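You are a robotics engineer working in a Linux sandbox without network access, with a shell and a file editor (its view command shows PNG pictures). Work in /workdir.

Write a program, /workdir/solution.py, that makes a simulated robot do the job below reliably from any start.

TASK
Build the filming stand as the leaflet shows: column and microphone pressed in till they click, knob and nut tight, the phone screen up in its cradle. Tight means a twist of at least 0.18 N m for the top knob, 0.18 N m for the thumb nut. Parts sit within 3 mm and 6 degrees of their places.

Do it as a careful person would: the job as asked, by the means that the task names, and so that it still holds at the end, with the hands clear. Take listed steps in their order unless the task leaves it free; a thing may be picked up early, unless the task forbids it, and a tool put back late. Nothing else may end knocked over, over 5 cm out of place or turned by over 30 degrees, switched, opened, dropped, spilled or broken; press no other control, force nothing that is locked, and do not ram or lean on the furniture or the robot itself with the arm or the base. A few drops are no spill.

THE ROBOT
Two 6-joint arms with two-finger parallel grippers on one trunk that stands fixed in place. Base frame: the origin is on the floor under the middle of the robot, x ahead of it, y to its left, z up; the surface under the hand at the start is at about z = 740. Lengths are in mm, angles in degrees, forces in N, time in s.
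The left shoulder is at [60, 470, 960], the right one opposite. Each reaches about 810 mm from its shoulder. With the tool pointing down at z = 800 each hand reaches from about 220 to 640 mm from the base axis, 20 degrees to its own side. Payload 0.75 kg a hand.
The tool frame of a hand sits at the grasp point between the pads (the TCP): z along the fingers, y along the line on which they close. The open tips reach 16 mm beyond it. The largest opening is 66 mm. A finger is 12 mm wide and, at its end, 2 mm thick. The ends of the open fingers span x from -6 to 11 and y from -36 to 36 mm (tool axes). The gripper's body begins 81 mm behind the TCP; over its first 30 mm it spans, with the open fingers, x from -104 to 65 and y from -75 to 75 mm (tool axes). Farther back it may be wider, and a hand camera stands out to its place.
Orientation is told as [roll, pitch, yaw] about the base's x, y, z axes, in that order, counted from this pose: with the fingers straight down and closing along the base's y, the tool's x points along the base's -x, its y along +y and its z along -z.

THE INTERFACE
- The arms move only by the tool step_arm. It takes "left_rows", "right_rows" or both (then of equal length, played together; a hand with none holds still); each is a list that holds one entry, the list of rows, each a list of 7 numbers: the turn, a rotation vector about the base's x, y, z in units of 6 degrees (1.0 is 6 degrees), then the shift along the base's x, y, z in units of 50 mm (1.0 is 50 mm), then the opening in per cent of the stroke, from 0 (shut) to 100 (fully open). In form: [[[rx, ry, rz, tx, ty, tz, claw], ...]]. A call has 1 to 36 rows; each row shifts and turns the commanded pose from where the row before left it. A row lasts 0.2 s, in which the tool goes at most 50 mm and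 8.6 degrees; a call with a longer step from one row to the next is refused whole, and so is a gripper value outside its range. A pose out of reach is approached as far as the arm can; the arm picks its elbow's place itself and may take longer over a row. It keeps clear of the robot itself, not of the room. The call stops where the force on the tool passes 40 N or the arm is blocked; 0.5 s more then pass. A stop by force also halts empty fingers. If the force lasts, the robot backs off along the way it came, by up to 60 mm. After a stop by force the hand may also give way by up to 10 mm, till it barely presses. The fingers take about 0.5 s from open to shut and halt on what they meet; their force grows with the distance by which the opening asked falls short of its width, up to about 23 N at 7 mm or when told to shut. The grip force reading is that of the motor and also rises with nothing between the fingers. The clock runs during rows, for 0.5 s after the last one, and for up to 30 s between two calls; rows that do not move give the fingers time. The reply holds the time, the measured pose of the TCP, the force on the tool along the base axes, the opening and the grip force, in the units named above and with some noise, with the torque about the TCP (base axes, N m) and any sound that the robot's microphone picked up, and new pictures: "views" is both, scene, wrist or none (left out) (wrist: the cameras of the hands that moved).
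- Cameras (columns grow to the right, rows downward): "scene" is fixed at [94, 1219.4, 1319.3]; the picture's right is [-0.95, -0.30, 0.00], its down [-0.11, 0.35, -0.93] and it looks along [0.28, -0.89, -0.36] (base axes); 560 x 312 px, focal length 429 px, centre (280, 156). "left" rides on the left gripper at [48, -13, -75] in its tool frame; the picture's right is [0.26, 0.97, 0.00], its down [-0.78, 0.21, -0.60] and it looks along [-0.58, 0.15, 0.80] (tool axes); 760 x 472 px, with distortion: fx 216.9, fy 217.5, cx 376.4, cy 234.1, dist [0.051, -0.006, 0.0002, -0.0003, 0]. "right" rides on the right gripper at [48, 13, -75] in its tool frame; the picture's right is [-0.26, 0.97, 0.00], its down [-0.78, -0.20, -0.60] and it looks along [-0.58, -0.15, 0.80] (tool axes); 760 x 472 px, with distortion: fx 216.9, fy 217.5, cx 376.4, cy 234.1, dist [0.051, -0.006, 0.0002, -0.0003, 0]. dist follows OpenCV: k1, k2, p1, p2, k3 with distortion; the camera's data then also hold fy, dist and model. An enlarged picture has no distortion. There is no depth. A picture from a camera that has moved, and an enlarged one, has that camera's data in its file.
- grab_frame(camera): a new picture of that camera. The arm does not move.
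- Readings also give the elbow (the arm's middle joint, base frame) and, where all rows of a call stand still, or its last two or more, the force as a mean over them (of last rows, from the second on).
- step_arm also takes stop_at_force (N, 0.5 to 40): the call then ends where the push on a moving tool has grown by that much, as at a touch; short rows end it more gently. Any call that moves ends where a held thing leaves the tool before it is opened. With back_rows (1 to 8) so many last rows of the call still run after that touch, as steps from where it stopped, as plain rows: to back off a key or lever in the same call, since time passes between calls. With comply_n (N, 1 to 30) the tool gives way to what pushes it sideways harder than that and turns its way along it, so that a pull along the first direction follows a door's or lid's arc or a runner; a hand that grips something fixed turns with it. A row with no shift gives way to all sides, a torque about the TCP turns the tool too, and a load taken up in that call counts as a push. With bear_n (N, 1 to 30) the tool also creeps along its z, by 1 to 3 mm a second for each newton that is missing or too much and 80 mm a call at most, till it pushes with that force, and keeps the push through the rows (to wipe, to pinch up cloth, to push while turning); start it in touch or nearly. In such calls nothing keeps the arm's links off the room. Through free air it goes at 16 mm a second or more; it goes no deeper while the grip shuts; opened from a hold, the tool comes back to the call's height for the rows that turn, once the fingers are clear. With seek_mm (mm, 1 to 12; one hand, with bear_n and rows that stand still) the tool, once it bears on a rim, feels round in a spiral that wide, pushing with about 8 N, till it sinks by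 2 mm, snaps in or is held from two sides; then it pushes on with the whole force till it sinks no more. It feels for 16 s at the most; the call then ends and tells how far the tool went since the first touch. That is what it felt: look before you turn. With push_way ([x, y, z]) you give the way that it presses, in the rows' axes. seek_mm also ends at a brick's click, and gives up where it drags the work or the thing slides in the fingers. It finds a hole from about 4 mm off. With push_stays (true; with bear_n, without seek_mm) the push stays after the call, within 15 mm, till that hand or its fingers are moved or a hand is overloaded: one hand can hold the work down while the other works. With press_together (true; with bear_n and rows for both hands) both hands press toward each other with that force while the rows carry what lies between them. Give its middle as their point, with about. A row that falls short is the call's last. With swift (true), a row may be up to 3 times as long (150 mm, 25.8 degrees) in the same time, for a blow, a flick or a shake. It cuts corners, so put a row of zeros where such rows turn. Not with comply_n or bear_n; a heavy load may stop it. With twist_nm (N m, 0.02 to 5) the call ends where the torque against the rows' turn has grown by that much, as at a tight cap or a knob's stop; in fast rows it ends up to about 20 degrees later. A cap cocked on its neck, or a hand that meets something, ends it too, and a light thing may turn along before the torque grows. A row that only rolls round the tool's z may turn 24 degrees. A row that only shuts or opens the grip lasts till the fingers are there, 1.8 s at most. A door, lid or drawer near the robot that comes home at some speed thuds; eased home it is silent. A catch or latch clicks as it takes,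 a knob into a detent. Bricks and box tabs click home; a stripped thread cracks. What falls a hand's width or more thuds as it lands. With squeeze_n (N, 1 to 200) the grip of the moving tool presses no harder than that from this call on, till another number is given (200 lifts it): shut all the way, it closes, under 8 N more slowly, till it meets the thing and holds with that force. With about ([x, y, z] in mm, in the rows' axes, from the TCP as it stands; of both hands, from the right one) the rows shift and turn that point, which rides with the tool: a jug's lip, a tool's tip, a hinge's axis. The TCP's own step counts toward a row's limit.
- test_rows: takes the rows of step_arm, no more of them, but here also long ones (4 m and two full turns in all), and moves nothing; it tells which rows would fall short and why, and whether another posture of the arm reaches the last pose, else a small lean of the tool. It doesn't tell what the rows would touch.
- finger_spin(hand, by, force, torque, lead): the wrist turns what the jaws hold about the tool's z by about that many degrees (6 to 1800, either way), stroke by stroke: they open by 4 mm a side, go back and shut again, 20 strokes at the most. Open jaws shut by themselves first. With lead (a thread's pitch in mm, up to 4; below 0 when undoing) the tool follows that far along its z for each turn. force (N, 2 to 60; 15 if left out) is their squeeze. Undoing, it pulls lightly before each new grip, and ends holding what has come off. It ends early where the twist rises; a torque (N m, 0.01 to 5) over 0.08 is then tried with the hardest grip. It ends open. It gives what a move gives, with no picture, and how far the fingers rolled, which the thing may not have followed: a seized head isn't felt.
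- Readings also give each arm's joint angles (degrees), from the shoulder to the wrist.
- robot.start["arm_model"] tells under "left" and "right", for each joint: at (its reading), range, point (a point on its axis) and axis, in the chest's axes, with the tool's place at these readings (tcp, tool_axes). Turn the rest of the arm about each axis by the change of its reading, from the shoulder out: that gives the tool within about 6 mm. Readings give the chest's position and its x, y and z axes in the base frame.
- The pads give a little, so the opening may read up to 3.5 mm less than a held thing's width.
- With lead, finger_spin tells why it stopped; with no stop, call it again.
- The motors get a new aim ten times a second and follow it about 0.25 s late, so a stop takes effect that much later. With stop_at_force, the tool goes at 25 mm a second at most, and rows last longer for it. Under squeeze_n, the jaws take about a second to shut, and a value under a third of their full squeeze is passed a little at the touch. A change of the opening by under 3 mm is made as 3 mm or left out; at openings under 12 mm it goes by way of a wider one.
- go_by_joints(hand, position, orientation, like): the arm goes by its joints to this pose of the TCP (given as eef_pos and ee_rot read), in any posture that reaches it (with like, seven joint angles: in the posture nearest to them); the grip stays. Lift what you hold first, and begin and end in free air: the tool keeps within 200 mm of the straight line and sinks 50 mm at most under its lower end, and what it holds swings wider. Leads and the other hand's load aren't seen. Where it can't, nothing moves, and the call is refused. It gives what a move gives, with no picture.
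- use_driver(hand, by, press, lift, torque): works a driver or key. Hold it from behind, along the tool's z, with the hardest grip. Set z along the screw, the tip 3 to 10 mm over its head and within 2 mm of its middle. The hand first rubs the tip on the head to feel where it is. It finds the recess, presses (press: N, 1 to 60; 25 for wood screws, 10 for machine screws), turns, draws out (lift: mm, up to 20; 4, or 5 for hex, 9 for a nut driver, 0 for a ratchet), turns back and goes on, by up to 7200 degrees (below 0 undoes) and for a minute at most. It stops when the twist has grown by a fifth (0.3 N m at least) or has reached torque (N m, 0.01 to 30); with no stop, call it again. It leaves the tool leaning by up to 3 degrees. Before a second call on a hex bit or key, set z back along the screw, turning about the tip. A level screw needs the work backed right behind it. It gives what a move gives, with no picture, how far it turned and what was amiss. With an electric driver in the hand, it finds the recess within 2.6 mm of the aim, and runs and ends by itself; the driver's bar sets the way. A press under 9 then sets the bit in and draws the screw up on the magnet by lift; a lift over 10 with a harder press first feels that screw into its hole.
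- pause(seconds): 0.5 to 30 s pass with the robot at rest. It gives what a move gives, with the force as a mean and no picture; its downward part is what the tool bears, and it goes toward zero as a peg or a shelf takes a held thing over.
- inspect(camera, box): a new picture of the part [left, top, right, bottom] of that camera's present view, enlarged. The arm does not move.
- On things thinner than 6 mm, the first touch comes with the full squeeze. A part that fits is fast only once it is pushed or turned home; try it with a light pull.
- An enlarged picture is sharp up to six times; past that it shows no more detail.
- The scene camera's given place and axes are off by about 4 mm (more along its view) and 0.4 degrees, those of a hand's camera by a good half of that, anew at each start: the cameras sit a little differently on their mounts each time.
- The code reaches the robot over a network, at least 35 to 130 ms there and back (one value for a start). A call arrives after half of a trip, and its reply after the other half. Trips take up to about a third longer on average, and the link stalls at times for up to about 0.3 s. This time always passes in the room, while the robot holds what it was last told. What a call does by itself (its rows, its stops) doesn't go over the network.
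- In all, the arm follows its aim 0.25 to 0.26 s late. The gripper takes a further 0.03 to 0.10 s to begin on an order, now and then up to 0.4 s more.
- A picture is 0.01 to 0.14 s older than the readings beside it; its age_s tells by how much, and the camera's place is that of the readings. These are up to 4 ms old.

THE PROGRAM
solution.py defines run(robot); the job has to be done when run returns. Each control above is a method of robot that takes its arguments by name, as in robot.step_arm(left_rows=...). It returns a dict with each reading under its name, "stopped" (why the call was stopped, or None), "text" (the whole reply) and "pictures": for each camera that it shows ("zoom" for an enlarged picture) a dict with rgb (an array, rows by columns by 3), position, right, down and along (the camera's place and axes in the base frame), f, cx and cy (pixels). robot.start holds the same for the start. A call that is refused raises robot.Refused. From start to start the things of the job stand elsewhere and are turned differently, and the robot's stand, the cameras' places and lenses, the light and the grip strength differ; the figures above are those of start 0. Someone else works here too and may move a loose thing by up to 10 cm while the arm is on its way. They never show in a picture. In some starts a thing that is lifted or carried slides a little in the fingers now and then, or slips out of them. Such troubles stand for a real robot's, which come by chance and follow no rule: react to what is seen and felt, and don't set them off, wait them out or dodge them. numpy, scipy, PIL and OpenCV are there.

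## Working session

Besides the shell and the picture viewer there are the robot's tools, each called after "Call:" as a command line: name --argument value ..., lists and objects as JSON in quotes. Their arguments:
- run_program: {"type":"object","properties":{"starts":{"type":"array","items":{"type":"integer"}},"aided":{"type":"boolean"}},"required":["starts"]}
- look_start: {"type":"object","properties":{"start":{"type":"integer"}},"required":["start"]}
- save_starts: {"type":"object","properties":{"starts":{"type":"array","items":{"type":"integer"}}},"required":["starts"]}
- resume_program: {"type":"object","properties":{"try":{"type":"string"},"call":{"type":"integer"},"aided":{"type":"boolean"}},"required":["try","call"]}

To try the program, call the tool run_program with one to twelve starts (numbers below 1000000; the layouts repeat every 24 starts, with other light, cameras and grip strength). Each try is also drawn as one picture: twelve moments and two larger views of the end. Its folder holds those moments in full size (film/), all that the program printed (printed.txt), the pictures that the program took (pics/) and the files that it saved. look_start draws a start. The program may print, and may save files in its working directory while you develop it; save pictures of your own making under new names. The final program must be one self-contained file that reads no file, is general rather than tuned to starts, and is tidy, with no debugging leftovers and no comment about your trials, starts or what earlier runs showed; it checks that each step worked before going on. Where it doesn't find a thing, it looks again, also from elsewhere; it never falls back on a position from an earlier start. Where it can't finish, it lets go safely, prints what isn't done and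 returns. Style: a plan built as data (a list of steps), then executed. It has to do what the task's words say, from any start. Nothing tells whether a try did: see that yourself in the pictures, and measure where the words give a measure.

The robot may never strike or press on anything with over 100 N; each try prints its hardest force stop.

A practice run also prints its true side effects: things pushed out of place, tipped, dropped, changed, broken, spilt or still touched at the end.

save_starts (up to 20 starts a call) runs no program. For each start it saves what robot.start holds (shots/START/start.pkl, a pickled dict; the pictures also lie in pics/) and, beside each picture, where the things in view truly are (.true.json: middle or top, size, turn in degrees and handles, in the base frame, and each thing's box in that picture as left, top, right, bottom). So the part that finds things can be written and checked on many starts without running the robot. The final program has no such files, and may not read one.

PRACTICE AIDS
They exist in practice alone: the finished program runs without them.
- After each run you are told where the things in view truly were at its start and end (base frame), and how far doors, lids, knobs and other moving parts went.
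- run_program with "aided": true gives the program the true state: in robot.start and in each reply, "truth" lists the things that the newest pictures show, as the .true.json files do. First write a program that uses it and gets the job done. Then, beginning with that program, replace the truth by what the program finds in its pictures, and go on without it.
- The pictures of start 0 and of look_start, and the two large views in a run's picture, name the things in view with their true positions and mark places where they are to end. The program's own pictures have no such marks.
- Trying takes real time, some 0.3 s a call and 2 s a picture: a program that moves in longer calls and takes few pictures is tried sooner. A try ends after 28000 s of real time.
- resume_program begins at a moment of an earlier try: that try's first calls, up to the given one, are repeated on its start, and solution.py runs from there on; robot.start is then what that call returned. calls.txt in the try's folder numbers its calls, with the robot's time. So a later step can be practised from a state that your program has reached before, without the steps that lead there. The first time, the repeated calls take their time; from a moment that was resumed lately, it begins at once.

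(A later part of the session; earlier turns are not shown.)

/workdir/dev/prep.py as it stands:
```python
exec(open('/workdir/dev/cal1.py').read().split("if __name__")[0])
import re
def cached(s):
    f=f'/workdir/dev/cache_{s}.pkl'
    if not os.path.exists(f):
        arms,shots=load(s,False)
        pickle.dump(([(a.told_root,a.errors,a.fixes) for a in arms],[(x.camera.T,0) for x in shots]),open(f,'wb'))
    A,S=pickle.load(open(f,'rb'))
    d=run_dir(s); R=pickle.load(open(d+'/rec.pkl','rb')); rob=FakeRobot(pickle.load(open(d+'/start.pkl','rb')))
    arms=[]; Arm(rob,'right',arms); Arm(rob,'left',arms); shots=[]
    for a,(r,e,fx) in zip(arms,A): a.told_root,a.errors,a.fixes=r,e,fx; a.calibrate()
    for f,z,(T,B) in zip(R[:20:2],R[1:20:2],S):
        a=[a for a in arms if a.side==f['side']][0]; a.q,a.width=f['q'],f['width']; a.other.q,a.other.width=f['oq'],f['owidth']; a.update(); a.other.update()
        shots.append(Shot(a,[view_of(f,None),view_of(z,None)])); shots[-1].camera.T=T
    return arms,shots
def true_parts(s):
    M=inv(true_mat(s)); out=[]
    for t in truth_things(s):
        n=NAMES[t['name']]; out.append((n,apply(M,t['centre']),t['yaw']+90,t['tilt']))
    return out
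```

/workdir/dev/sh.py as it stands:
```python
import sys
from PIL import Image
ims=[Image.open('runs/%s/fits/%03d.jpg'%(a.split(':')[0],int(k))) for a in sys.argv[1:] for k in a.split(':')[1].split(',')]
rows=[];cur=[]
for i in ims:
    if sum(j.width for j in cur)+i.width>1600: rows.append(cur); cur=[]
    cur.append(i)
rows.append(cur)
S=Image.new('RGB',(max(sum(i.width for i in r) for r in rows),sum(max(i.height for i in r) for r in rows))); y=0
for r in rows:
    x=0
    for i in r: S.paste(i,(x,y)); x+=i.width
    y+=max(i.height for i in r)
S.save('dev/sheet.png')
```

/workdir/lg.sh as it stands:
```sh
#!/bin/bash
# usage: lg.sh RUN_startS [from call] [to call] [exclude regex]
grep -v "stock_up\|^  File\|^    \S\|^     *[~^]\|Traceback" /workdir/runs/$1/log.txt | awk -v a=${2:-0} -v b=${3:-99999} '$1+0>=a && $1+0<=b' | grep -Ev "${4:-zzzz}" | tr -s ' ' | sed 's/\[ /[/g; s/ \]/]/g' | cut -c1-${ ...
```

View /workdir/dev/sheet.png

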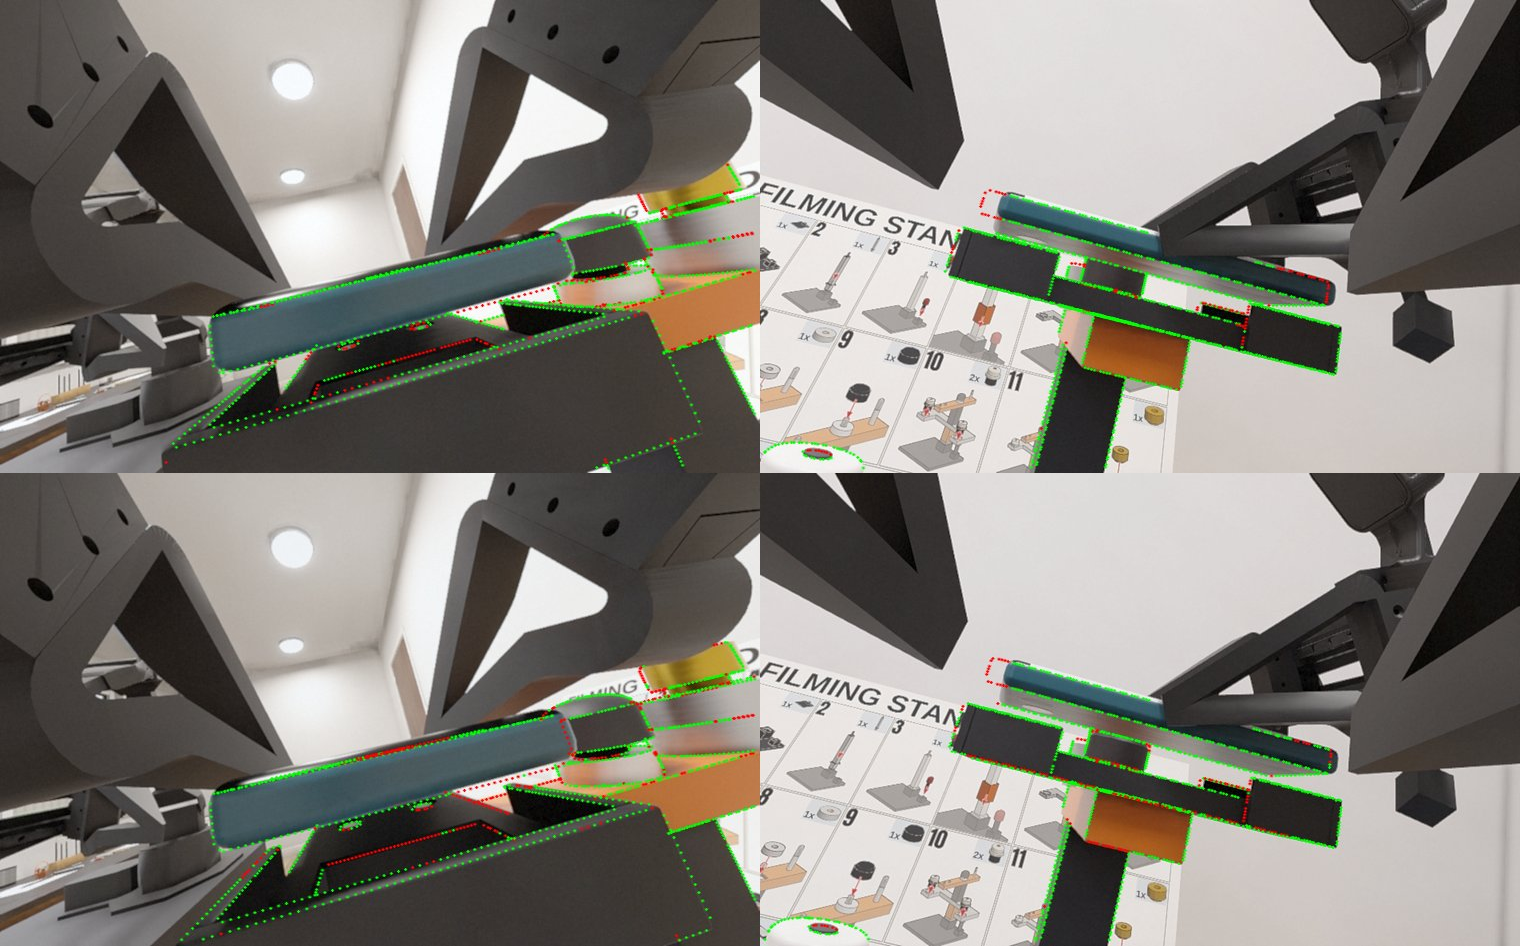

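```bash
cd /workdir && W=250 ./lg.sh 036_start323 270 480 "  try"; ls runs/036_start323/fits | tail -30 | tr '\n' ' '
```

```text
 272 496 fit033 study base 0.95/682 column 0.94/366 microp 0.89/137 short 0.91/366 | hand[0.7 0.1 0.1 -0.1 0.1 -0.]
 272 496 GAUGE short spacer [0.5 0.15 0.17 -0.21 -0.31 -0.35]
 272 496 STATE 5 real 748
 272 496 choose ===== yoke [112. 262. 0.] l55u az-90 c23 | l55u az-89 c5 [0. 40. 9.] True
 274 504 fit034 look_at x1 yoke 0.93/213 | yoke[-0.5 0.1 -0.9 0.1 0.3 -0.]
 280 513 grip 0 33.30
 282 515 fit035 look_at_load x33 yoke 0.73/169 | yoke[0. 0.1 -0.1 -0.7 0. 0.9]
 285 526 fit036 look_at_load x33 LOST yoke 0.71/164 | 
 285 526 TROUBLE the yoke has slipped
 320 586 fit037 leaflet leafle 0.70/437 | leafle[-1.5 0.9 0. -0.2 0.1 0.]
 320 586 rss 375
 321 586 fit038 look_at_load x1 yoke 0.82/184 | yoke[0.3 0.2 0.1 0.5 0.5 -1.1]
 321 586 choose ===== yoke [-123. 523. 297.] l6u az-14 c0 | l55u az-89 c43 [-0. 40. 7.] True
 323 609 fit039 look_at_load x33 yoke 0.62/149 | yoke[3.9 -0.1 1.8 -0.4 2.4 0.3]
 326 614 fit040 study yoke 0.24/146 column 0.84/234 | base[1.3 0.1 -0. 0. 0. -0.1] hand[-0.6 -0.1 -0.4 -0. 0. 0.1] hand[-0.7 -0. 2.2 -0.1 0.1 -0.] yoke[1.6 -0.1 0.6 3.2 0.8 -2.4] column[0.1 -0. -0.7 -0. -0.3 0.2]
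 326 614 TROUBLE the yoke doesn't show clearly over its seat
 363 679 fit041 leaflet leafle 0.68/429 | leafle[-1.6 1.3 0. -0.3 0.1 -0.2]
 363 679 rss 401
 364 679 fit042 look_at_load x1 yoke 0.83/171 | yoke[1.4 -0.1 -1.9 -2.8 1.6 2.5]
 364 679 choose ===== yoke [-128. 523. 298.] l6u az-17 c0 | l60u az-89 c80 [0. 38. 10.] True
 366 705 fit043 look_at_load x4 yoke 0.99/262 | yoke[-3.6 -0.2 6.9 -0.1 0.1 -0.]
 366 705 TROUBLE no hand can bring the yoke to its place
 401 772 fit044 leaflet leafle 0.65/419 | leafle[-1.8 1.5 0.1 -0. -0. 0.1]
 401 772 rss 401
 402 772 fit045 look_at_load x1 yoke 0.89/211 | yoke[-6.1 -0.5 -6.6 -2.9 -3.6 -1.5]
 402 772 TROUBLE no hand can bring the yoke to its place
 436 852 fit046 leaflet leafle 0.71/445 | leafle[-1.8 1.1 0. -0.2 0.1 0.]
 436 852 rss 401
 437 852 fit047 look_at_load x1 yoke 0.91/206 | 
 437 852 TROUBLE no hand can bring the yoke to its place
 472 934 fit048 leaflet leafle 0.65/403 | leafle[-2. 1.1 0. -0.2 0.1 0.1]
 472 934 rss 401
 473 934 fit049 look_at_load x1 yoke 0.91/207 | 
 473 934 TROUBLE no hand can bring the yoke to its place
 473 934 TROUBLE 'fit yoke' failed again and again
 476 961 TROUBLE there is no room to set the yoke down
 479 965 real 1315.52 cpu 210.19
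035.jpg 035.pkl 036.jpg 036.pkl 037.jpg 037.pkl 038.jpg 038.pkl 039.jpg 039.pkl 040.jpg 040.pkl 041.jpg 041.pkl 042.jpg 042.pkl 043.jpg 043.pkl 044.jpg 044.pkl 045.jpg 045.pkl 046.jpg 046.pkl 047.jpg 047.pkl 048.jpg 048.pkl 049.jpg 049.pkl 
```

```bash
cd /workdir && python3 dev/sh.py 036_start323:35,36,38,39,40,43,45; sed -n 1,60p src/b_parts.py; cat src/c_vision.py
```

```text
# ---------------------------------------------------------------------------
# The things of the job. The world frame lies in the middle of the mat's top, x away from the robot.
# A part's frame is upright and unturned when the part is built in; its origin is under its (main) hole.
# ---------------------------------------------------------------------------
MAT_HALF = np.array([150.0, 400.0])
MAT_HEIGHT, TABLE_LEVEL, TABLE_FRONT = 746.0, -6.0, -190.0
COLUMN_AT, MIC_AT = np.array([55.1, 0.0]), np.array([55.1, -61.9])
LAMP_HOLE, BOOM_STUD, CRADLE_AT, PITCH = np.array([-53.7, 95.8]), 55.2, -89.8, 1.25


def mat_shape(grid):
    shape = Shape(2.0).loop(rect(-149.8, 149.8, -399.8, 399.8, 0))
    for x in range(-130, 131, 20) if grid else ():
        shape.line((x, -380, 0), (x, 380, 0), LINE)
    for y in range(-380, 381, 20) if grid else ():
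        shape.line((-130, y, 0), (130, y, 0), LINE)
    return shape


def base_shape():
    return (Shape().post(169, 0, 11.7, foot=False).loop(rect(-76.1, 22.1, -72.9, 72.9, 11.8), LINE)
            .post(39.4, 11.7, 41.6, *COLUMN_AT).loop(square(20.3, 41.6, *COLUMN_AT))
            .post(23.5, 11.7, 29.6, *MIC_AT).ring(3.1, 29.6, *MIC_AT))


def column_shape():
    return (Shape().prism(square(17.1, 0), square(20.1, 1.5)).post(20.1, 1.5, 27.6, foot=False)
            .post(29.5, 27.6, 33.4).post(20.1, 33.4, 193.2, foot=False)
            .prism(square(20.1, 193.2), square(16, 195.4), foot=False)
            .lathe([(3.86, 195.4), (3.86, 216.6), (3.0, 217.7)], [2]))


def mic_shape():
    return (Shape().rod(2.9, 0, 13.8, rings=[0]).rod(6.85, 13.8, 43.6, rings=[0])
            .lathe([(7.2, 43.6), (11.3, 47.9), (11.3, 65.5), (8.2, 70.6), (2.5, 73.8)], [0]))


def spacer_shape(height):
    return Shape().post(29.6, 0, height - 0.4).loop(square(20.6, height - 0.4))


def yoke_shape():
    shape = Shape().solid(rect(-17, 17, -76, 76, 0) + rect(-17, 17, -76, 76, 15.6)).loop(square(20.2, 15.6))
    corners = [(17, -116.9), (17, 116.9), (-74.9, 116.9), (-74.9, 75.1), (-17, 75.1), (-17, -75.1), (-74.9, -75.1),
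               (-74.9, -116.9)]
    for z in (0.1, 15.6):
        shape.loop([(x, y, z) for x, y in corners])
    for x, y in corners:
        shape.line((x, y, 0), (x, y, 15.6))
    for side in (-1, 1):
        arm = (-74.9, 17, side * 75.1, side * 116.9)
        shape.solid(rect(*arm, 0) + rect(*arm, 15.6)).ring(14.8, 15.6, LAMP_HOLE[0], side * LAMP_HOLE[1])
    return shape


def boom_shape():
    shape = Shape().box(-114.6, 75, -15.8, 15.8, 0.1, 15.6).loop(square(20.2, 15.6))
    shape.lathe([(3.86, 15.6), (3.86, 55), (3.0, 56)], [0, 2], BOOM_STUD)
    for x in (CRADLE_AT - 14, CRADLE_AT + 14):
        shape.rod(3.8, 15.6, 21.5, x, rings=[0])
# ---------------------------------------------------------------------------
# Vision: shapes are fitted to the edges in one or more pictures
# ---------------------------------------------------------------------------
LOGARITHMS = np.log(np.arange(256, dtype=np.float32) + 25)


class Body:
    """A rigid thing with a pose T in its parent's frame (the base frame if it has none)."""

    def __init__(self, name, shape, T=None, parent=None):
        self.name, self.shape, self.parent = name, shape, parent
        self.T, self.doubt = np.eye(4) if T is None else T, None

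    @property
    def world(self):
        return self.T if self.parent is None else self.parent.world @ self.T

    @property
    def place(self):
        return self.world[:3, 3]

    def chain(self):
        return [self] + (self.parent.chain() if self.parent else [])

    def attach(self, parent):
        self.T = self.world if parent is None else inv(parent.world) @ self.world
        self.parent = parent


def hidden_from(eye, points, bodies):
    result = np.zeros(len(points), bool)
    for body in bodies:
        if body.shape.corners and not result.all():
            back = inv(body.world)
            result[~result] = body.shape.hides(apply(back, points[~result]), apply(back, eye), body.shape.halo)
    return result


class View:
    """A picture, taken by a camera body whose axes are right, down and along."""

    def __init__(self, picture, camera):
        self.camera, self.rgb = camera, np.ascontiguousarray(picture["rgb"], np.uint8)
        self.f = np.array([picture["f"], picture.get("fy", picture["f"])], float)
        self.centre = np.array([picture["cx"], picture["cy"]], float)
        self.k = np.array(picture.get("dist", np.zeros(5)), float)
        self.size = np.array(self.rgb.shape[1::-1])
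        self.blinders, self.paints = [], None

    @lru_cache(maxsize=12)
    def level(self, blur):
        return cv2.GaussianBlur(cv2.LUT(self.rgb, LOGARITHMS), (0, 0), 0.7 * blur)

    def pixels(self, local):
        """Pixels of points in the camera's frame; those far outside the field go off the picture."""
        flat = local[..., :2] / np.maximum(local[..., 2:], 1e-3)
        r2 = np.minimum((flat ** 2).sum(-1, keepdims=True), 5.0)
        return flat * (1 + self.k[0] * r2 + self.k[1] * r2 ** 2) * self.f + self.centre

    def project(self, points):
        return self.pixels(apply(inv(self.camera.world), points))

    def rays(self, uv):
        flat = cv2.undistortPoints((uv - self.centre) / self.f, np.eye(3), self.k)[:, 0]
        return np.hstack([flat, np.ones((len(flat), 1))]) @ self.camera.world[:3, :3].T

    def ground(self, uv):
        """Where the pixels' rays meet the level of the mat."""
        rays, eye = self.rays(uv), self.camera.place
        return eye - rays * (eye[2] / np.minimum(rays[:, 2:], -0.02))

    def inside(self, uv, margin=2.0):
        return ((uv > margin) & (uv < self.size - 1 - margin)).all(-1)

    def sample(self, image, uv):
        uv = uv.astype(np.float32)
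        return cv2.remap(image, uv[..., 0], uv[..., 1], cv2.INTER_LINEAR, borderMode=cv2.BORDER_REPLICATE)

    def hidden(self, points, bodies):
        return hidden_from(self.camera.place, points, bodies + self.blinders)

    def edges(self, body, hiders, spacing=4.0):
        """The body's edge points that should show: own-frame points, tangents, kinds."""
        T = body.world
        points, tangents, kinds = body.shape.outline(apply(inv(T), self.camera.place))
        to_camera = inv(self.camera.world) @ T
        local = apply(to_camera, points)
        uv = self.pixels(local)
        pace = np.linalg.norm(self.pixels(local + 0.1 * tangents @ to_camera[:3, :3].T) - uv, axis=1) * 10
        keep = np.flatnonzero(self.inside(uv, 4) & (local[:, 2] > 15) & (pace * local[:, 2] > 0.2 * self.f[0]))
        travelled = np.floor(np.cumsum(pace[keep] * body.shape.spacing) / spacing)
        keep = keep[np.diff(travelled, prepend=-1) > 0]
        keep = keep[~self.hidden(apply(T, points[keep]), [body] + [b for b in hiders if b is not body])]
        return points[keep], tangents[keep], kinds[keep]

    def normals(self, body, points, tangents):
        to_camera = inv(self.camera.world) @ body.world
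        local = apply(to_camera, points)
        uv = self.pixels(local)
        way = unit(self.pixels(local + 0.1 * tangents @ to_camera[:3, :3].T) - uv)
        return uv, np.stack([-way[:, 1], way[:, 0]], 1), local[:, 2]

    def response(self, uv, normal, kind, stride, reach):
        """How much of an edge (or a bright line) lies at each of 2 * reach + 1 strides along the normals."""
        offsets = np.arange(-reach - 2, reach + 3)[None, :, None] * stride
        along = np.stack([normal[:, 1], -normal[:, 0]], 1)[:, None] * min(stride, 2.0)
        track = uv[:, None] + offsets * normal[:, None]
        image = self.level(2 ** int(max(0, np.round(np.log2(stride)))))
        profile = sum(self.sample(image, track + k * along) for k in (-2, -1, 0, 1, 2)) / 5
        if kind == LINE:
            grey = profile.mean(2)
            return 3 * np.maximum(np.minimum(grey[:, 2:-2] - grey[:, :-4], grey[:, 2:-2] - grey[:, 4:]), 0), profile
        change = profile[:, 3:-1] - profile[:, 1:-3]
        grey = change.mean(2, keepdims=True)
        return np.sqrt(grey[..., 0] ** 2 + 3 * ((change - grey) ** 2).mean(2)), profile


class Trace:
    """Where a view shows edges near those of a body as it is now believed to lie."""
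    REACH, PEAKS = 9, 4

    def __init__(self, view, body, edges, kind, radius):
        self.view, self.body = view, body
        self.points, self.tangents = edges
        uv, self.normal, depth = view.normals(body, *edges)
        self.scale = view.f[0] / depth
        scale = np.median(self.scale)
        self.radius = radius * scale
        self.stride = max(0.8, self.radius / self.REACH, (0.45 if kind == LINE else 0.12) * scale)
        response, _ = view.response(uv, self.normal, kind, self.stride, self.REACH)
        left, mid, right = response[:, :-2], response[:, 1:-1], response[:, 2:]
        strength = np.where((mid > left) & (mid >= right), mid, 0)
        best = np.argsort(-strength, axis=1)[:, :self.PEAKS]
        exact = best + 1 - self.REACH + np.take_along_axis(
            0.5 * (left - right) / np.minimum(left - 2 * mid + right, -1e-9), best, 1).clip(-0.5, 0.5)
        self.strength = np.take_along_axis(strength, best, 1)
        self.trust = self.strength ** 2 / (self.strength ** 2 + 0.04 ** 2)
        self.marks = (uv * self.normal).sum(1)[:, None] + exact * self.stride
        self.grain = np.hypot(0.4 * self.stride, 0.15 * self.scale)

    def misses(self):
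        world = apply(self.body.world, self.points)
        uv = self.view.project(world)
        return world, uv, self.marks - (uv * self.normal).sum(1)[:, None]

    def matched(self):
        """For each point, whether a clear edge lies on it."""
        close = np.abs(self.misses()[2]) < 2 * self.grain[:, None]
        return (close & (self.strength > 0.03)).any(1)

    def equations(self, width, nodes):
        world, uv, miss = self.misses()
        sigma = np.maximum(width * self.radius, self.grain)[:, None]
        likely = self.trust * (0.05 + np.minimum(self.strength, 0.3)) * np.exp(-0.5 * (miss / sigma) ** 2)
        share = likely / (likely.sum(1, keepdims=True) + 0.015)
        weight = share.sum(1)
        mean = (share * miss).sum(1) / (weight + 1e-9)
        slope = np.stack([((self.view.project(world + 0.01 * axis) - uv) * self.normal).sum(1) * 100
                          for axis in (X, Y, Z)], 1)
        J = np.zeros((len(world), 6 * len(nodes)))
        for sign, chain in ((1, self.body.chain()), (-1, self.view.camera.chain())):
            for i, node in enumerate(nodes):
                if node in chain:
                    axes = node.parent.world[:3, :3] if node.parent else np.eye(3)
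                    J[:, 6 * i:6 * i + 3] += sign * slope @ axes
                    J[:, 6 * i + 3:6 * i + 6] += sign * np.radians(np.cross(world - node.place, slope)) @ axes
        return J, mean, weight / (6 * self.grain * sigma[:, 0])


def traces_of(views, bodies, hiders, radius):
    traces = []
    for view in views:
        for body in bodies:
            points, tangents, kinds = view.edges(body, hiders)
            for kind in (STEP, LINE):
                chosen = kinds == kind
                if chosen.sum() >= 3:
                    traces.append(Trace(view, body, (points[chosen], tangents[chosen]), kind, radius))
    return traces


def fit(views, bodies, free, hiders, radii=(4, 2, 1), priors=None):
    """Moves the free bodies ({body: six standard deviations}) till the bodies' edges lie on the pictures' edges.

    radii: how far from where they are believed to be (mm) edges are sought, round by round.
    Returns for each body the share and the number of its points that found an edge; a free body's doubt becomes
    the covariance of its pose."""
    nodes = list(free)
    means = [(priors or {}).get(node, node.T).copy() for node in nodes]
    stiffness = 1 / np.concatenate([np.asarray(free[node], float) for node in nodes] or [[]]) ** 2
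    traces = []
    for radius in radii:
        traces = traces_of(views, bodies, hiders, radius)
        for width in (0.5, 0.4, 0.3, 0.2, 0.15, 0.1) if nodes else ():
            H = np.diag(stiffness)
            g = stiffness * np.concatenate([gap(node.T, mean) for node, mean in zip(nodes, means)])
            for trace in traces:
                J, miss, weight = trace.equations(width, nodes)
                H += J.T @ (J * weight[:, None])
                g += J.T @ (miss * weight)
            spread = np.linalg.inv(H)
            for i, (node, step) in enumerate(zip(nodes, (spread @ g).reshape(-1, 6))):
                node.T, node.doubt = nudged(node.T, step), spread[6 * i:6 * i + 6, 6 * i:6 * i + 6]
    found = {body: np.concatenate([t.matched() for t in traces if t.body is body] or [[]]) for body in bodies}
    return {body: (float(hits.mean()) if len(hits) else 0.0, int(hits.sum())) for body, hits in found.items()}
```

View /workdir/dev/sheet.png

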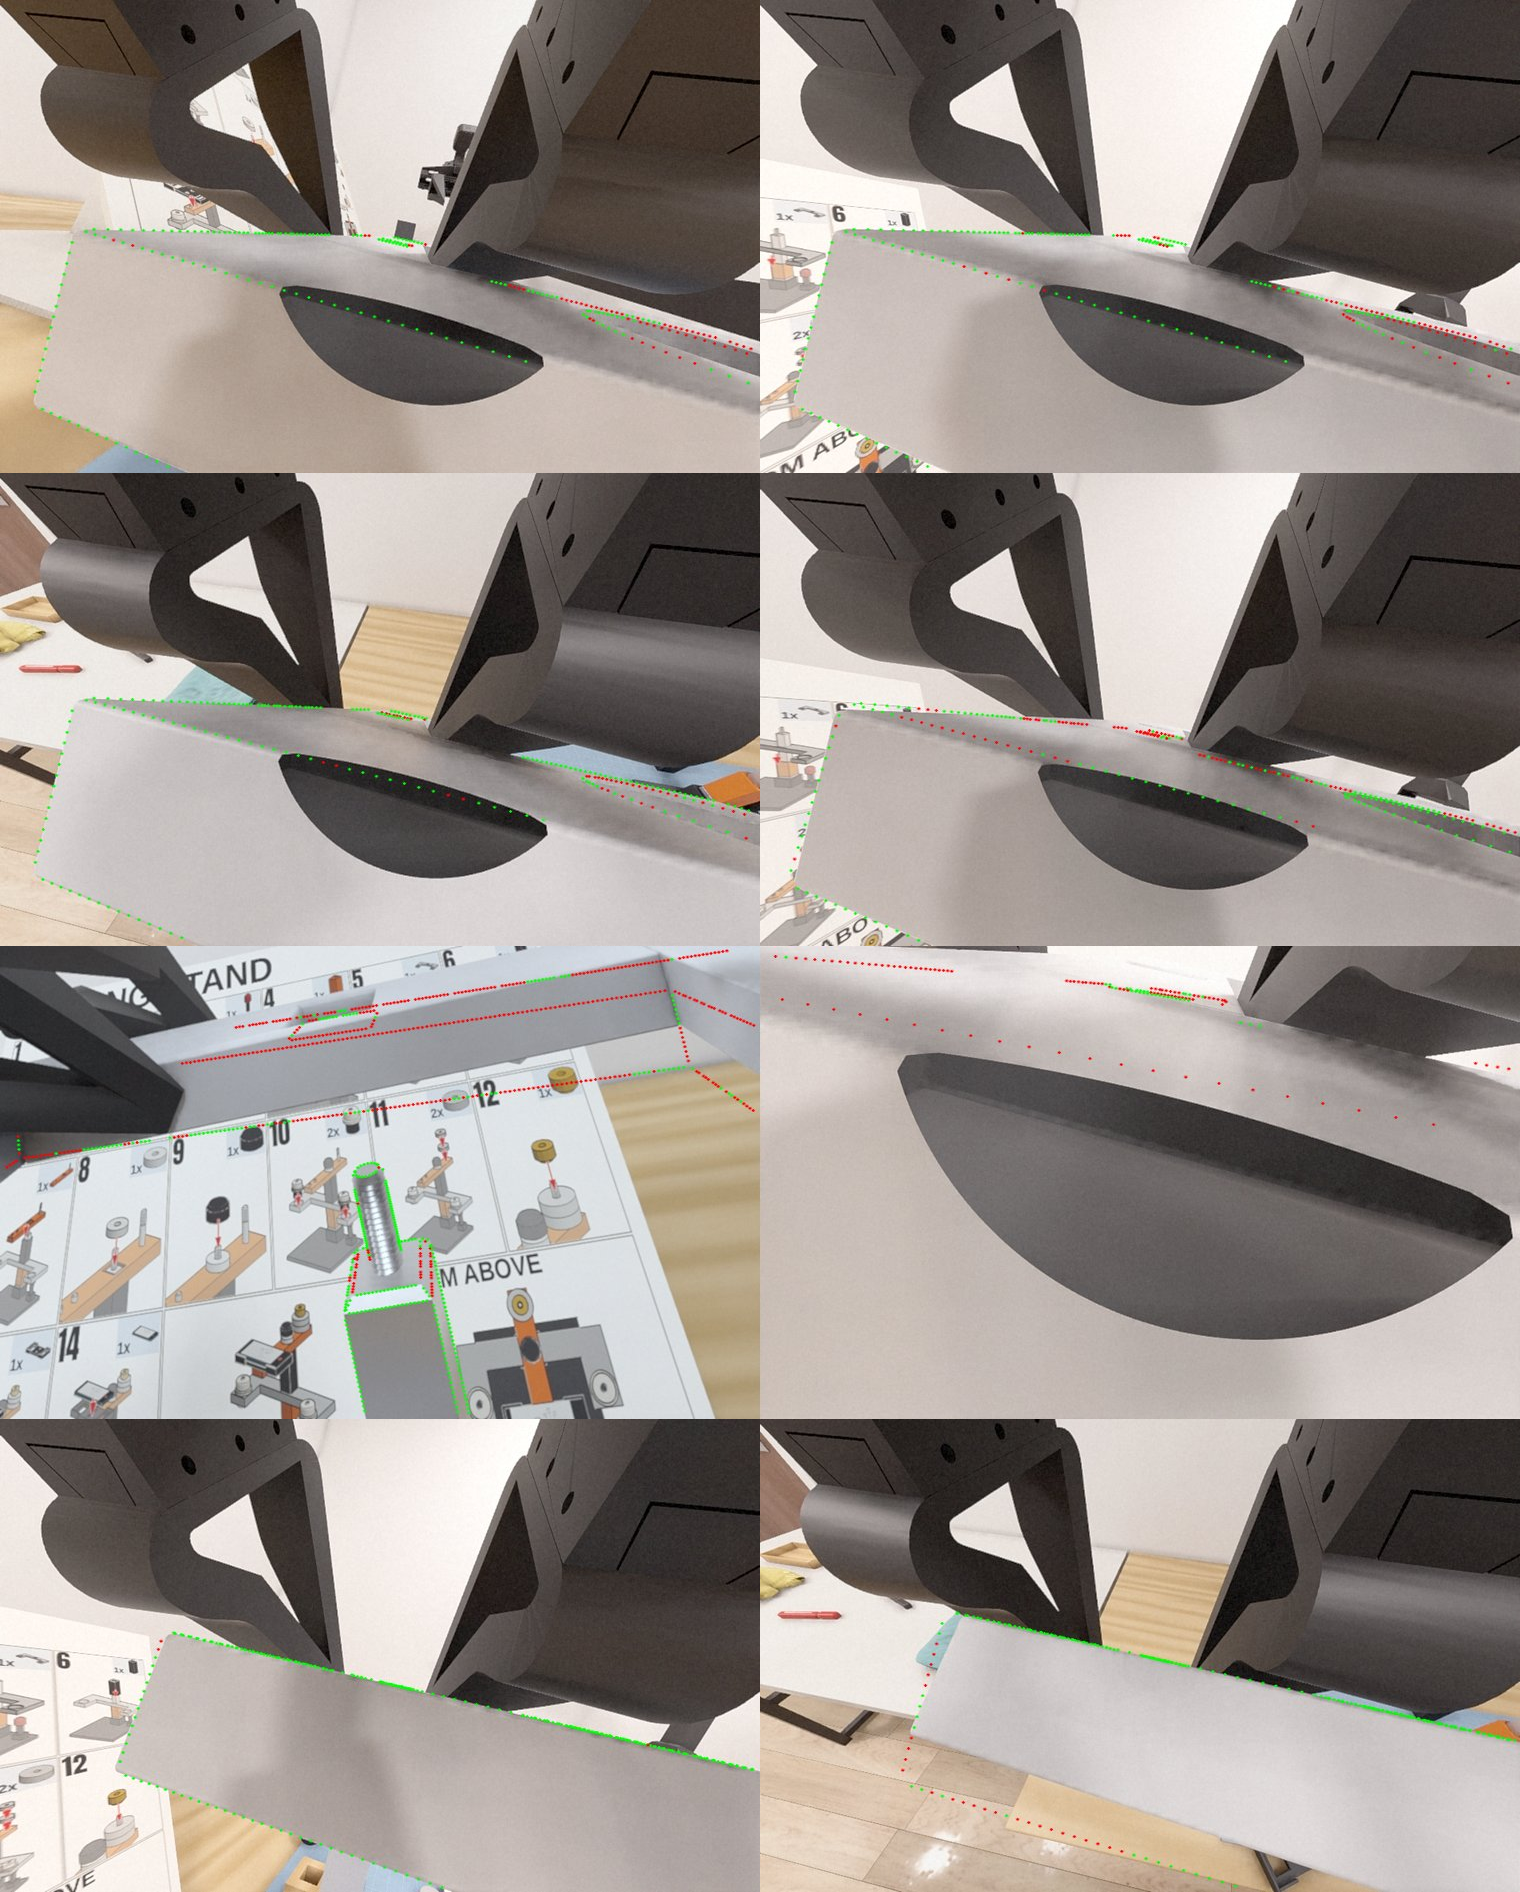

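```bash
cd /workdir && cat dev/mock.py dev/x22.py dev/st.py dev/top.py
```

```text
# mock.py LAYOUT|RUN[:K] ... : runs the plan on a perfect kinematic robot with perfect sight
exec(open('/workdir/dev/prep.py').read())
H=open('/workdir/dev/hook.py').read(); exec(H[H.index('def load_state'):H.index('def truth(')]); exec(H[H.index('def desc'):H.index('def spy(')])
import traceback
DEV={}; M=dict(t=0,calls=0,turned=0,worst=[]); V=os.environ.get('V','')
def note(*a):
    if a[0] in('TURN','ASIDE') or V: print('   ',*['%.1f'%x if isinstance(x,float) else x for x in a])
Lag.aim=lambda s,q,ways=0: q+0
Lag.learn=lambda *a: None
def send(s,aims,openings=None):
    if openings is not None: s.opening=openings[-1]
    aims=np.array(aims); room=M['b'].room; who=sys._getframe(2).f_code.co_name
    M['t']+=.2*len(aims)+.65; M['calls']+=1
    if who=='travel':
        r=min(room.room_for(s,q,s.width if openings is None else openings[i])[0] for i,q in enumerate(aims))
        if r<3: print('    close travel',s.side,round(r,1))
    s.q=aims[-1].copy(); s.aim=s.q.copy()
    if s.opening>0: s.width=min(s.opening,66)
    elif s.hold and not s.held: s.width=max(s.hold.width-.8,0)
    s.update()
Arm.send=send; Arm.sync=lambda s: setattr(s,'astray',False)
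def bear(s,start,force): s.clicks+=force>10 and s.hold.part.name!='base'; M['t']+=1.7; return 0
Arm.bear_down=bear
_stroke=Arm.stroke
def stroke(s,axis,start,angle,opening):
    shut=s.opening==0; M['turned']=M['turned']+angle if shut else 0; _stroke(s,axis,start,angle,opening)
    M['h']=M.get('h',0)-shut*angle/360*PITCH
    return .1+.3*(shut and M['h']<0),np.zeros(2)
Arm.stroke=stroke
def pic(s,points=None): M['calls']+=1; M['t']+=.15
Arm.picture=pic
Scout.match=lambda s,*a: True
def study(s,arms,host,mouth,span,radii=None):
    M['calls']+=2
    if host.name in('knob','nut'): M['h']=host.T[2,3]-[x for x in PLAN if x.part==host.name][0].seat[2]
    return {b:.9 for b in s.room.things}
Scout.study=study
Scout.take_stock=lambda s: print('    STOCK')
_choose=Builder.choose
def choose(s,step):
    t=time.time(); r=_choose(s,step); h=r[1]; c=h[0].cost+h[1].cost
    if c>60 or not r[2] or V or time.time()-t>5 or step.part in os.environ.get('SHOW',''): print('   ',step.part,r[0].place.round(),desc(h[0]),'|',desc(h[1]),apply(h[0].grasp,PINCH).round(),'' if r[2] else 'via %s'%h[1].part.place.round(),'%.0fs'%(time.time()-t))
    return r
Builder.choose=choose
class R0:
    Refused=Exception
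def builder_for(a):
    if a.isdigit():
        s=int(a); arms,shots=cached(s); b=Builder(arms[0].robot); room=b.room; room.arms[:]=arms; room.locate_stand()
        room.things=[Body(n,SHAPES[n],T) for n,T in pickle.load(open(f'/workdir/dev/found_{s}.pkl','rb')) if n!='leaflet']
        if s==7: [x for x in room.things if x.name=='column'][0].T=pose((100,-165,4))
        room.built=[room.things[0]]; room.things.append(Search(shots,[]).leaflet())
        for x in arms: x.q=PARKED.copy(); x.aim=x.q.copy(); x.width=x.opening=66; x.astray=False; x.update()
        return b,0
    if '@' in a:
        a,xy=a.split('@'); b,k=builder_for(a); mid=sum(x.root[:3,3] for x in b.room.arms)/2; d=np.append(np.array(eval(xy))-mid[:2],0)
        for x in b.room.arms: x.root=shifted(x.root,d); x.update()
        b.room.locate_stand(); return b,k
    run,k=(a+':0').split(':')[:2]; p=f'/workdir/runs/{run}/state_{k}.pkl'; r=R0(); r.start=pickle.load(open(p,'rb'))['start']; b=load_state(r,p)
    for x in b.room.arms: x.q=PARKED.copy(); x.aim=x.q.copy(); x.width=x.opening=66; x.astray=False; x.update()
    return b,int(k)
def play(a):
    b,k=builder_for(a); M.update(b=b,t=0,calls=0); t0=time.time(); print('==',a)
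    try:
        for step in PLAN[k:int(os.environ.get('TO',99))]: b.carry_out(step)
        b.retire()
    except Trouble as e: print('    GAVE UP',e)
    except Exception: traceback.print_exc()
    print('    sim %.0f s, %d calls, cpu %.0f s'%(M['t'],M['calls'],time.time()-t0)); return b
if __name__=='__main__':
    for a in sys.argv[1:]: play(a)
import sys,os; sys.path.insert(0,'dev')
from st import *
np.set_printoptions(precision=1,suppress=True,linewidth=200)
for a,kind in (('032_start11:0','long spacer'),('032_start11:6','long spacer'),('032_start12:2','microphone'),('032_start18:5','yoke'),('032_start22:0','column')):
    run,k=a.split(':'); b=state(run,int(k)); room=b.room; part=room.loose(kind)[0]; step=[s for s in PLAN if s.part==kind][0]
    print('==',a,kind,part.place,'lift',room.lift_for(part))
    def report(tag):
        P=b.picks(room,part); print('  ',tag,[(p.arm.side[0],int(np.isfinite(p.bounds).any(1).sum()),int(np.isfinite(p.costs).sum()),np.sort(p.costs)[:2]) for p in P])
    report('all')
    for x in list(room.things):
        if x is not part and (norm(x.place-part.place)<200 or x.name=='leaflet'):
            i=room.things.index(x); room.things.pop(i); report('without '+x.name); room.things.insert(i,x)
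    if k!='0' or kind=='column':
        S=b.seats(room,step,part,room.arms); print('   seats',[(p.arm.side[0],int(np.isfinite(p.costs).sum()),np.sort(p.costs)[:2]) for p in S])
exec(open('/workdir/dev/c2.py').read())
exec(open('/workdir/dev/hook.py').read().split("LOG=open")[0])
DEV={}
def note(*a): pass
H=open('/workdir/dev/hook.py').read(); exec(H[H.index('def load_state'):H.index('def truth(')]); exec(H[H.index('def desc'):H.index('def spy(')])
class R0:
    Refused=Exception
def state(run,k):
    p=f'/workdir/runs/{run}/state_{k}.pkl'; r=R0(); r.start=pickle.load(open(p,'rb'))['start']; return load_state(r,p)
def sends(run):
    f=open(f'/workdir/runs/{run}/sends.pkl','rb'); R=[]
    while True:
        try: R.append(pickle.load(f))
        except EOFError: return R
# top.py RUN:K ... : plan views of the states
import sys,os; sys.path.insert(0,'dev')
from st import *
def plan_view(b,title,S=0.8):
    im=np.full((int(560*S),int(1240*S),3),235,np.uint8)
    px=lambda p:np.stack([(620-p[...,1])*S,(330-p[...,0])*S],-1).round().astype(np.int32)
    cv2.fillPoly(im,[px(np.array(rect(-150,150,-400,400,0)))],(170,200,240)); cv2.line(im,tuple(px(np.array([-190,-700]))),tuple(px(np.array([-190,700]))),(0,0,0))
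    for x in b.room.things:
        for c in x.shape.corners:
            h=cv2.convexHull(px(apply(x.world,c))); cv2.polylines(im,[h],True,(160,0,0) if x in b.room.built else (0,0,0),1)
        cv2.putText(im,x.name[:6],tuple(px(apply(x.world,x.shape.middle))),0,.4,(0,90,0),1,cv2.LINE_AA)
    for a in b.room.arms: cv2.putText(im,'%s %s'%(a.side,a.root[:3,3].round()),(10+600*(a.side=='right'),im.shape[0]-6),0,.45,(0,0,200),1,cv2.LINE_AA)
    cv2.putText(im,title,(10,20),0,.6,(0,0,0),1,cv2.LINE_AA); return im
if __name__=='__main__':
    tile([plan_view(state(a.split(':')[0],int(a.split(':')[1])),a) for a in sys.argv[1:]],2 if len(sys.argv)>3 else 1)
```

```bash
cd /workdir && grep -E "^==|GAVE" /tmp/s1.txt | grep -B1 GAVE | grep -v "^--"; grep -c "^==" /tmp/s1.txt; for s in 23 330 334 316 333 339; do echo "== $s"; grep -n -B3 -E "TROUBLE" runs/036_start$s/log.txt | grep -v "  try"| cut -c1-200 | grep -v "cradle\|phone"; done
```

```text
== 032_start12@-453,-55
    GAVE UP 'fit microphone' failed again and again
== 031_start4@-453,145
    GAVE UP 'fit yoke' failed again and again
== 032_start17@-503,-55
    GAVE UP 'fit microphone' failed again and again
== 031_start8@-503,145
    GAVE UP 'fit long spacer' failed again and again
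== 031_start1@-453,-5
    GAVE UP 'fit long spacer' failed again and again
== 031_start9@-453,145
    GAVE UP 'fit boom' failed again and again
== 031_start9@-453,-5
    GAVE UP 'fit boom' failed again and again
== 032_start17@-453,145
    GAVE UP 'fit short spacer' failed again and again
== 031_start1@-453,-5
    GAVE UP 'fit long spacer' failed again and again
48
== 23
68- 128   221 enter 8 None sank -0.20 [ 2.09  0.71 27.8  -0.03 -0.36  0.22]
69- 129   224 enter 8 rock sank 0.08 [ 1.36  1.47 27.52 -0.05 -0.45  0.3 ]
70: 129   224 TROUBLE the column doesn't go in
--
171: 328   586 TROUBLE the fingers don't get round the yoke
== 330
191- 398   720 choose ===== washer [  -1. -272.    1.] r41u az-27 c8 | r40u az10 c15 [0. 0. 8.] True
192- 400   729 fit061 look_at x1  washer 0.98/193 | washer[ 1.6 -1.3 -0.1  0.   0.5 -0. ]
193- 404   735 grip 0 0.00
194: 404   735 TROUBLE the washer is not between the fingers
== 334
73- 153   280 STATE 4 real 464
74- 153   280 choose ===== short spacer [-170.   45.   -6.] r59u az76 c28 | r60u az2 c25 [ 0.  0. 30.] True
75- 155   287 fit020 look_at x2  short  0.84/275 | short [  7.2  -4.2   4.3  -4.4 -10.4   3.3]
76: 155   287 TROUBLE the right arm can't reach that far
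--
534- 837  1526 grip 0 39.50
535- 838  1529   > stopped in row 7 (right hand): the held thing left the tool; the commanded pose is now the measured one
536: 838  1529 TROUBLE the right arm was stopped (stopped in row 7 (right hand): the held thing left the tool; the commanded pose is now the measured one)
== 316
159- 286   502 grip 0 31.20
160- 288   504 fit043 look_at_load x1  boom 0.85/340 | boom[ 0.1  0.2 -0.7 -1.   0.7 -0.5]
161- 289   506   > stopped in row 6 (right hand): the held thing left the tool; the commanded pose is now the measured one
162: 289   506 TROUBLE the right arm was stopped (stopped in row 6 (right hand): the held thing left the tool; the commanded pose is now the measured one)
--
621- 925  1764 grip 35.50 35.90
622- 928  1768 fit103 study long s 0.94/17 boom 0.90/242 washer 0.87/122 knob 0.86/256 weight 0.78/157 weight 0.80/184 nut 0.86/190 | base[ 1.5  0.6  0.  -0.   0.   1.1] hand[-1.5 -0.6 -0.1  0.   0.  
623- 928  1768 drift [nan nan]
624: 928  1768 TROUBLE the stand gives way as the nut is turned
== 333
214- 384   630 TURN r6u az-12 c20 75 l45^ az-10 c1 [-22.  20.  22.] 7.29
215- 388   646 fit062 study base 0.91/942 column 0.96/112 short  0.83/107 yoke 1.00/111 | base[-1.5 -0.1 -0.  -0.  -0.   0.4] hand[ 1.5  0.1  0.7  0.1 -0.  -0.1] column[ 0.3  0.1  1.5 -0.1  1.1  0.4] 
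216- 392   651 grip 0 0.00
217: 396   657 TROUBLE the right arm can't reach that far
218: 396   657 TROUBLE the right arm can't reach that far
== 339
47- 110   210 STATE 2 real 405
49- 112   215 fit014 look_at x7 LOST microp 0.06/17 | 
--
745-1097  1926   > heard: thud stopped in row 7 (left hand): the held thing left the tool; the commanded pose is now the measured one
746:1097  1926 TROUBLE the left arm was stopped (stopped in row 7 (left hand): the held thing left the tool; the commanded pose is now the measured one)
--
748-1105  1943 seek stock_up 0 leafl[204  99   0] base[-14   0   0] colum[41 -1 14] micro[ 40 -63  16] short[41 -1 48] yoke[ 41  -1 103] long [ 41  -1 119] boom[ 41  -1 194] washe[ 42  -1 210] knob[ 4
749-1105  1943 rss 379
--
781-1188  2108 enter 0 None sank -6.46 [-0.33  2.59 13.36  1.17 -0.72  0.07]
784-1206  2137   > heard: thud stopped in row 10 (right hand): the held thing left the tool; the commanded pose is now the measured one
785:1206  2137 TROUBLE the right arm was stopped (stopped in row 10 (right hand): the held thing left the tool; the commanded pose is now the measured one)
--
787-1227  2172 seek stock_up 0 leafl[204  98   0] base[-15  -1   0] colum[41 -2 14] micro[ 40 -64  16] short[41 -2 48] yoke[ 40  -2 103] long [ 41  -1 119] boom[ 41  -1 193] washe[ 41  -1 210] knob[ 4
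788-1227  2172 rss 390
```

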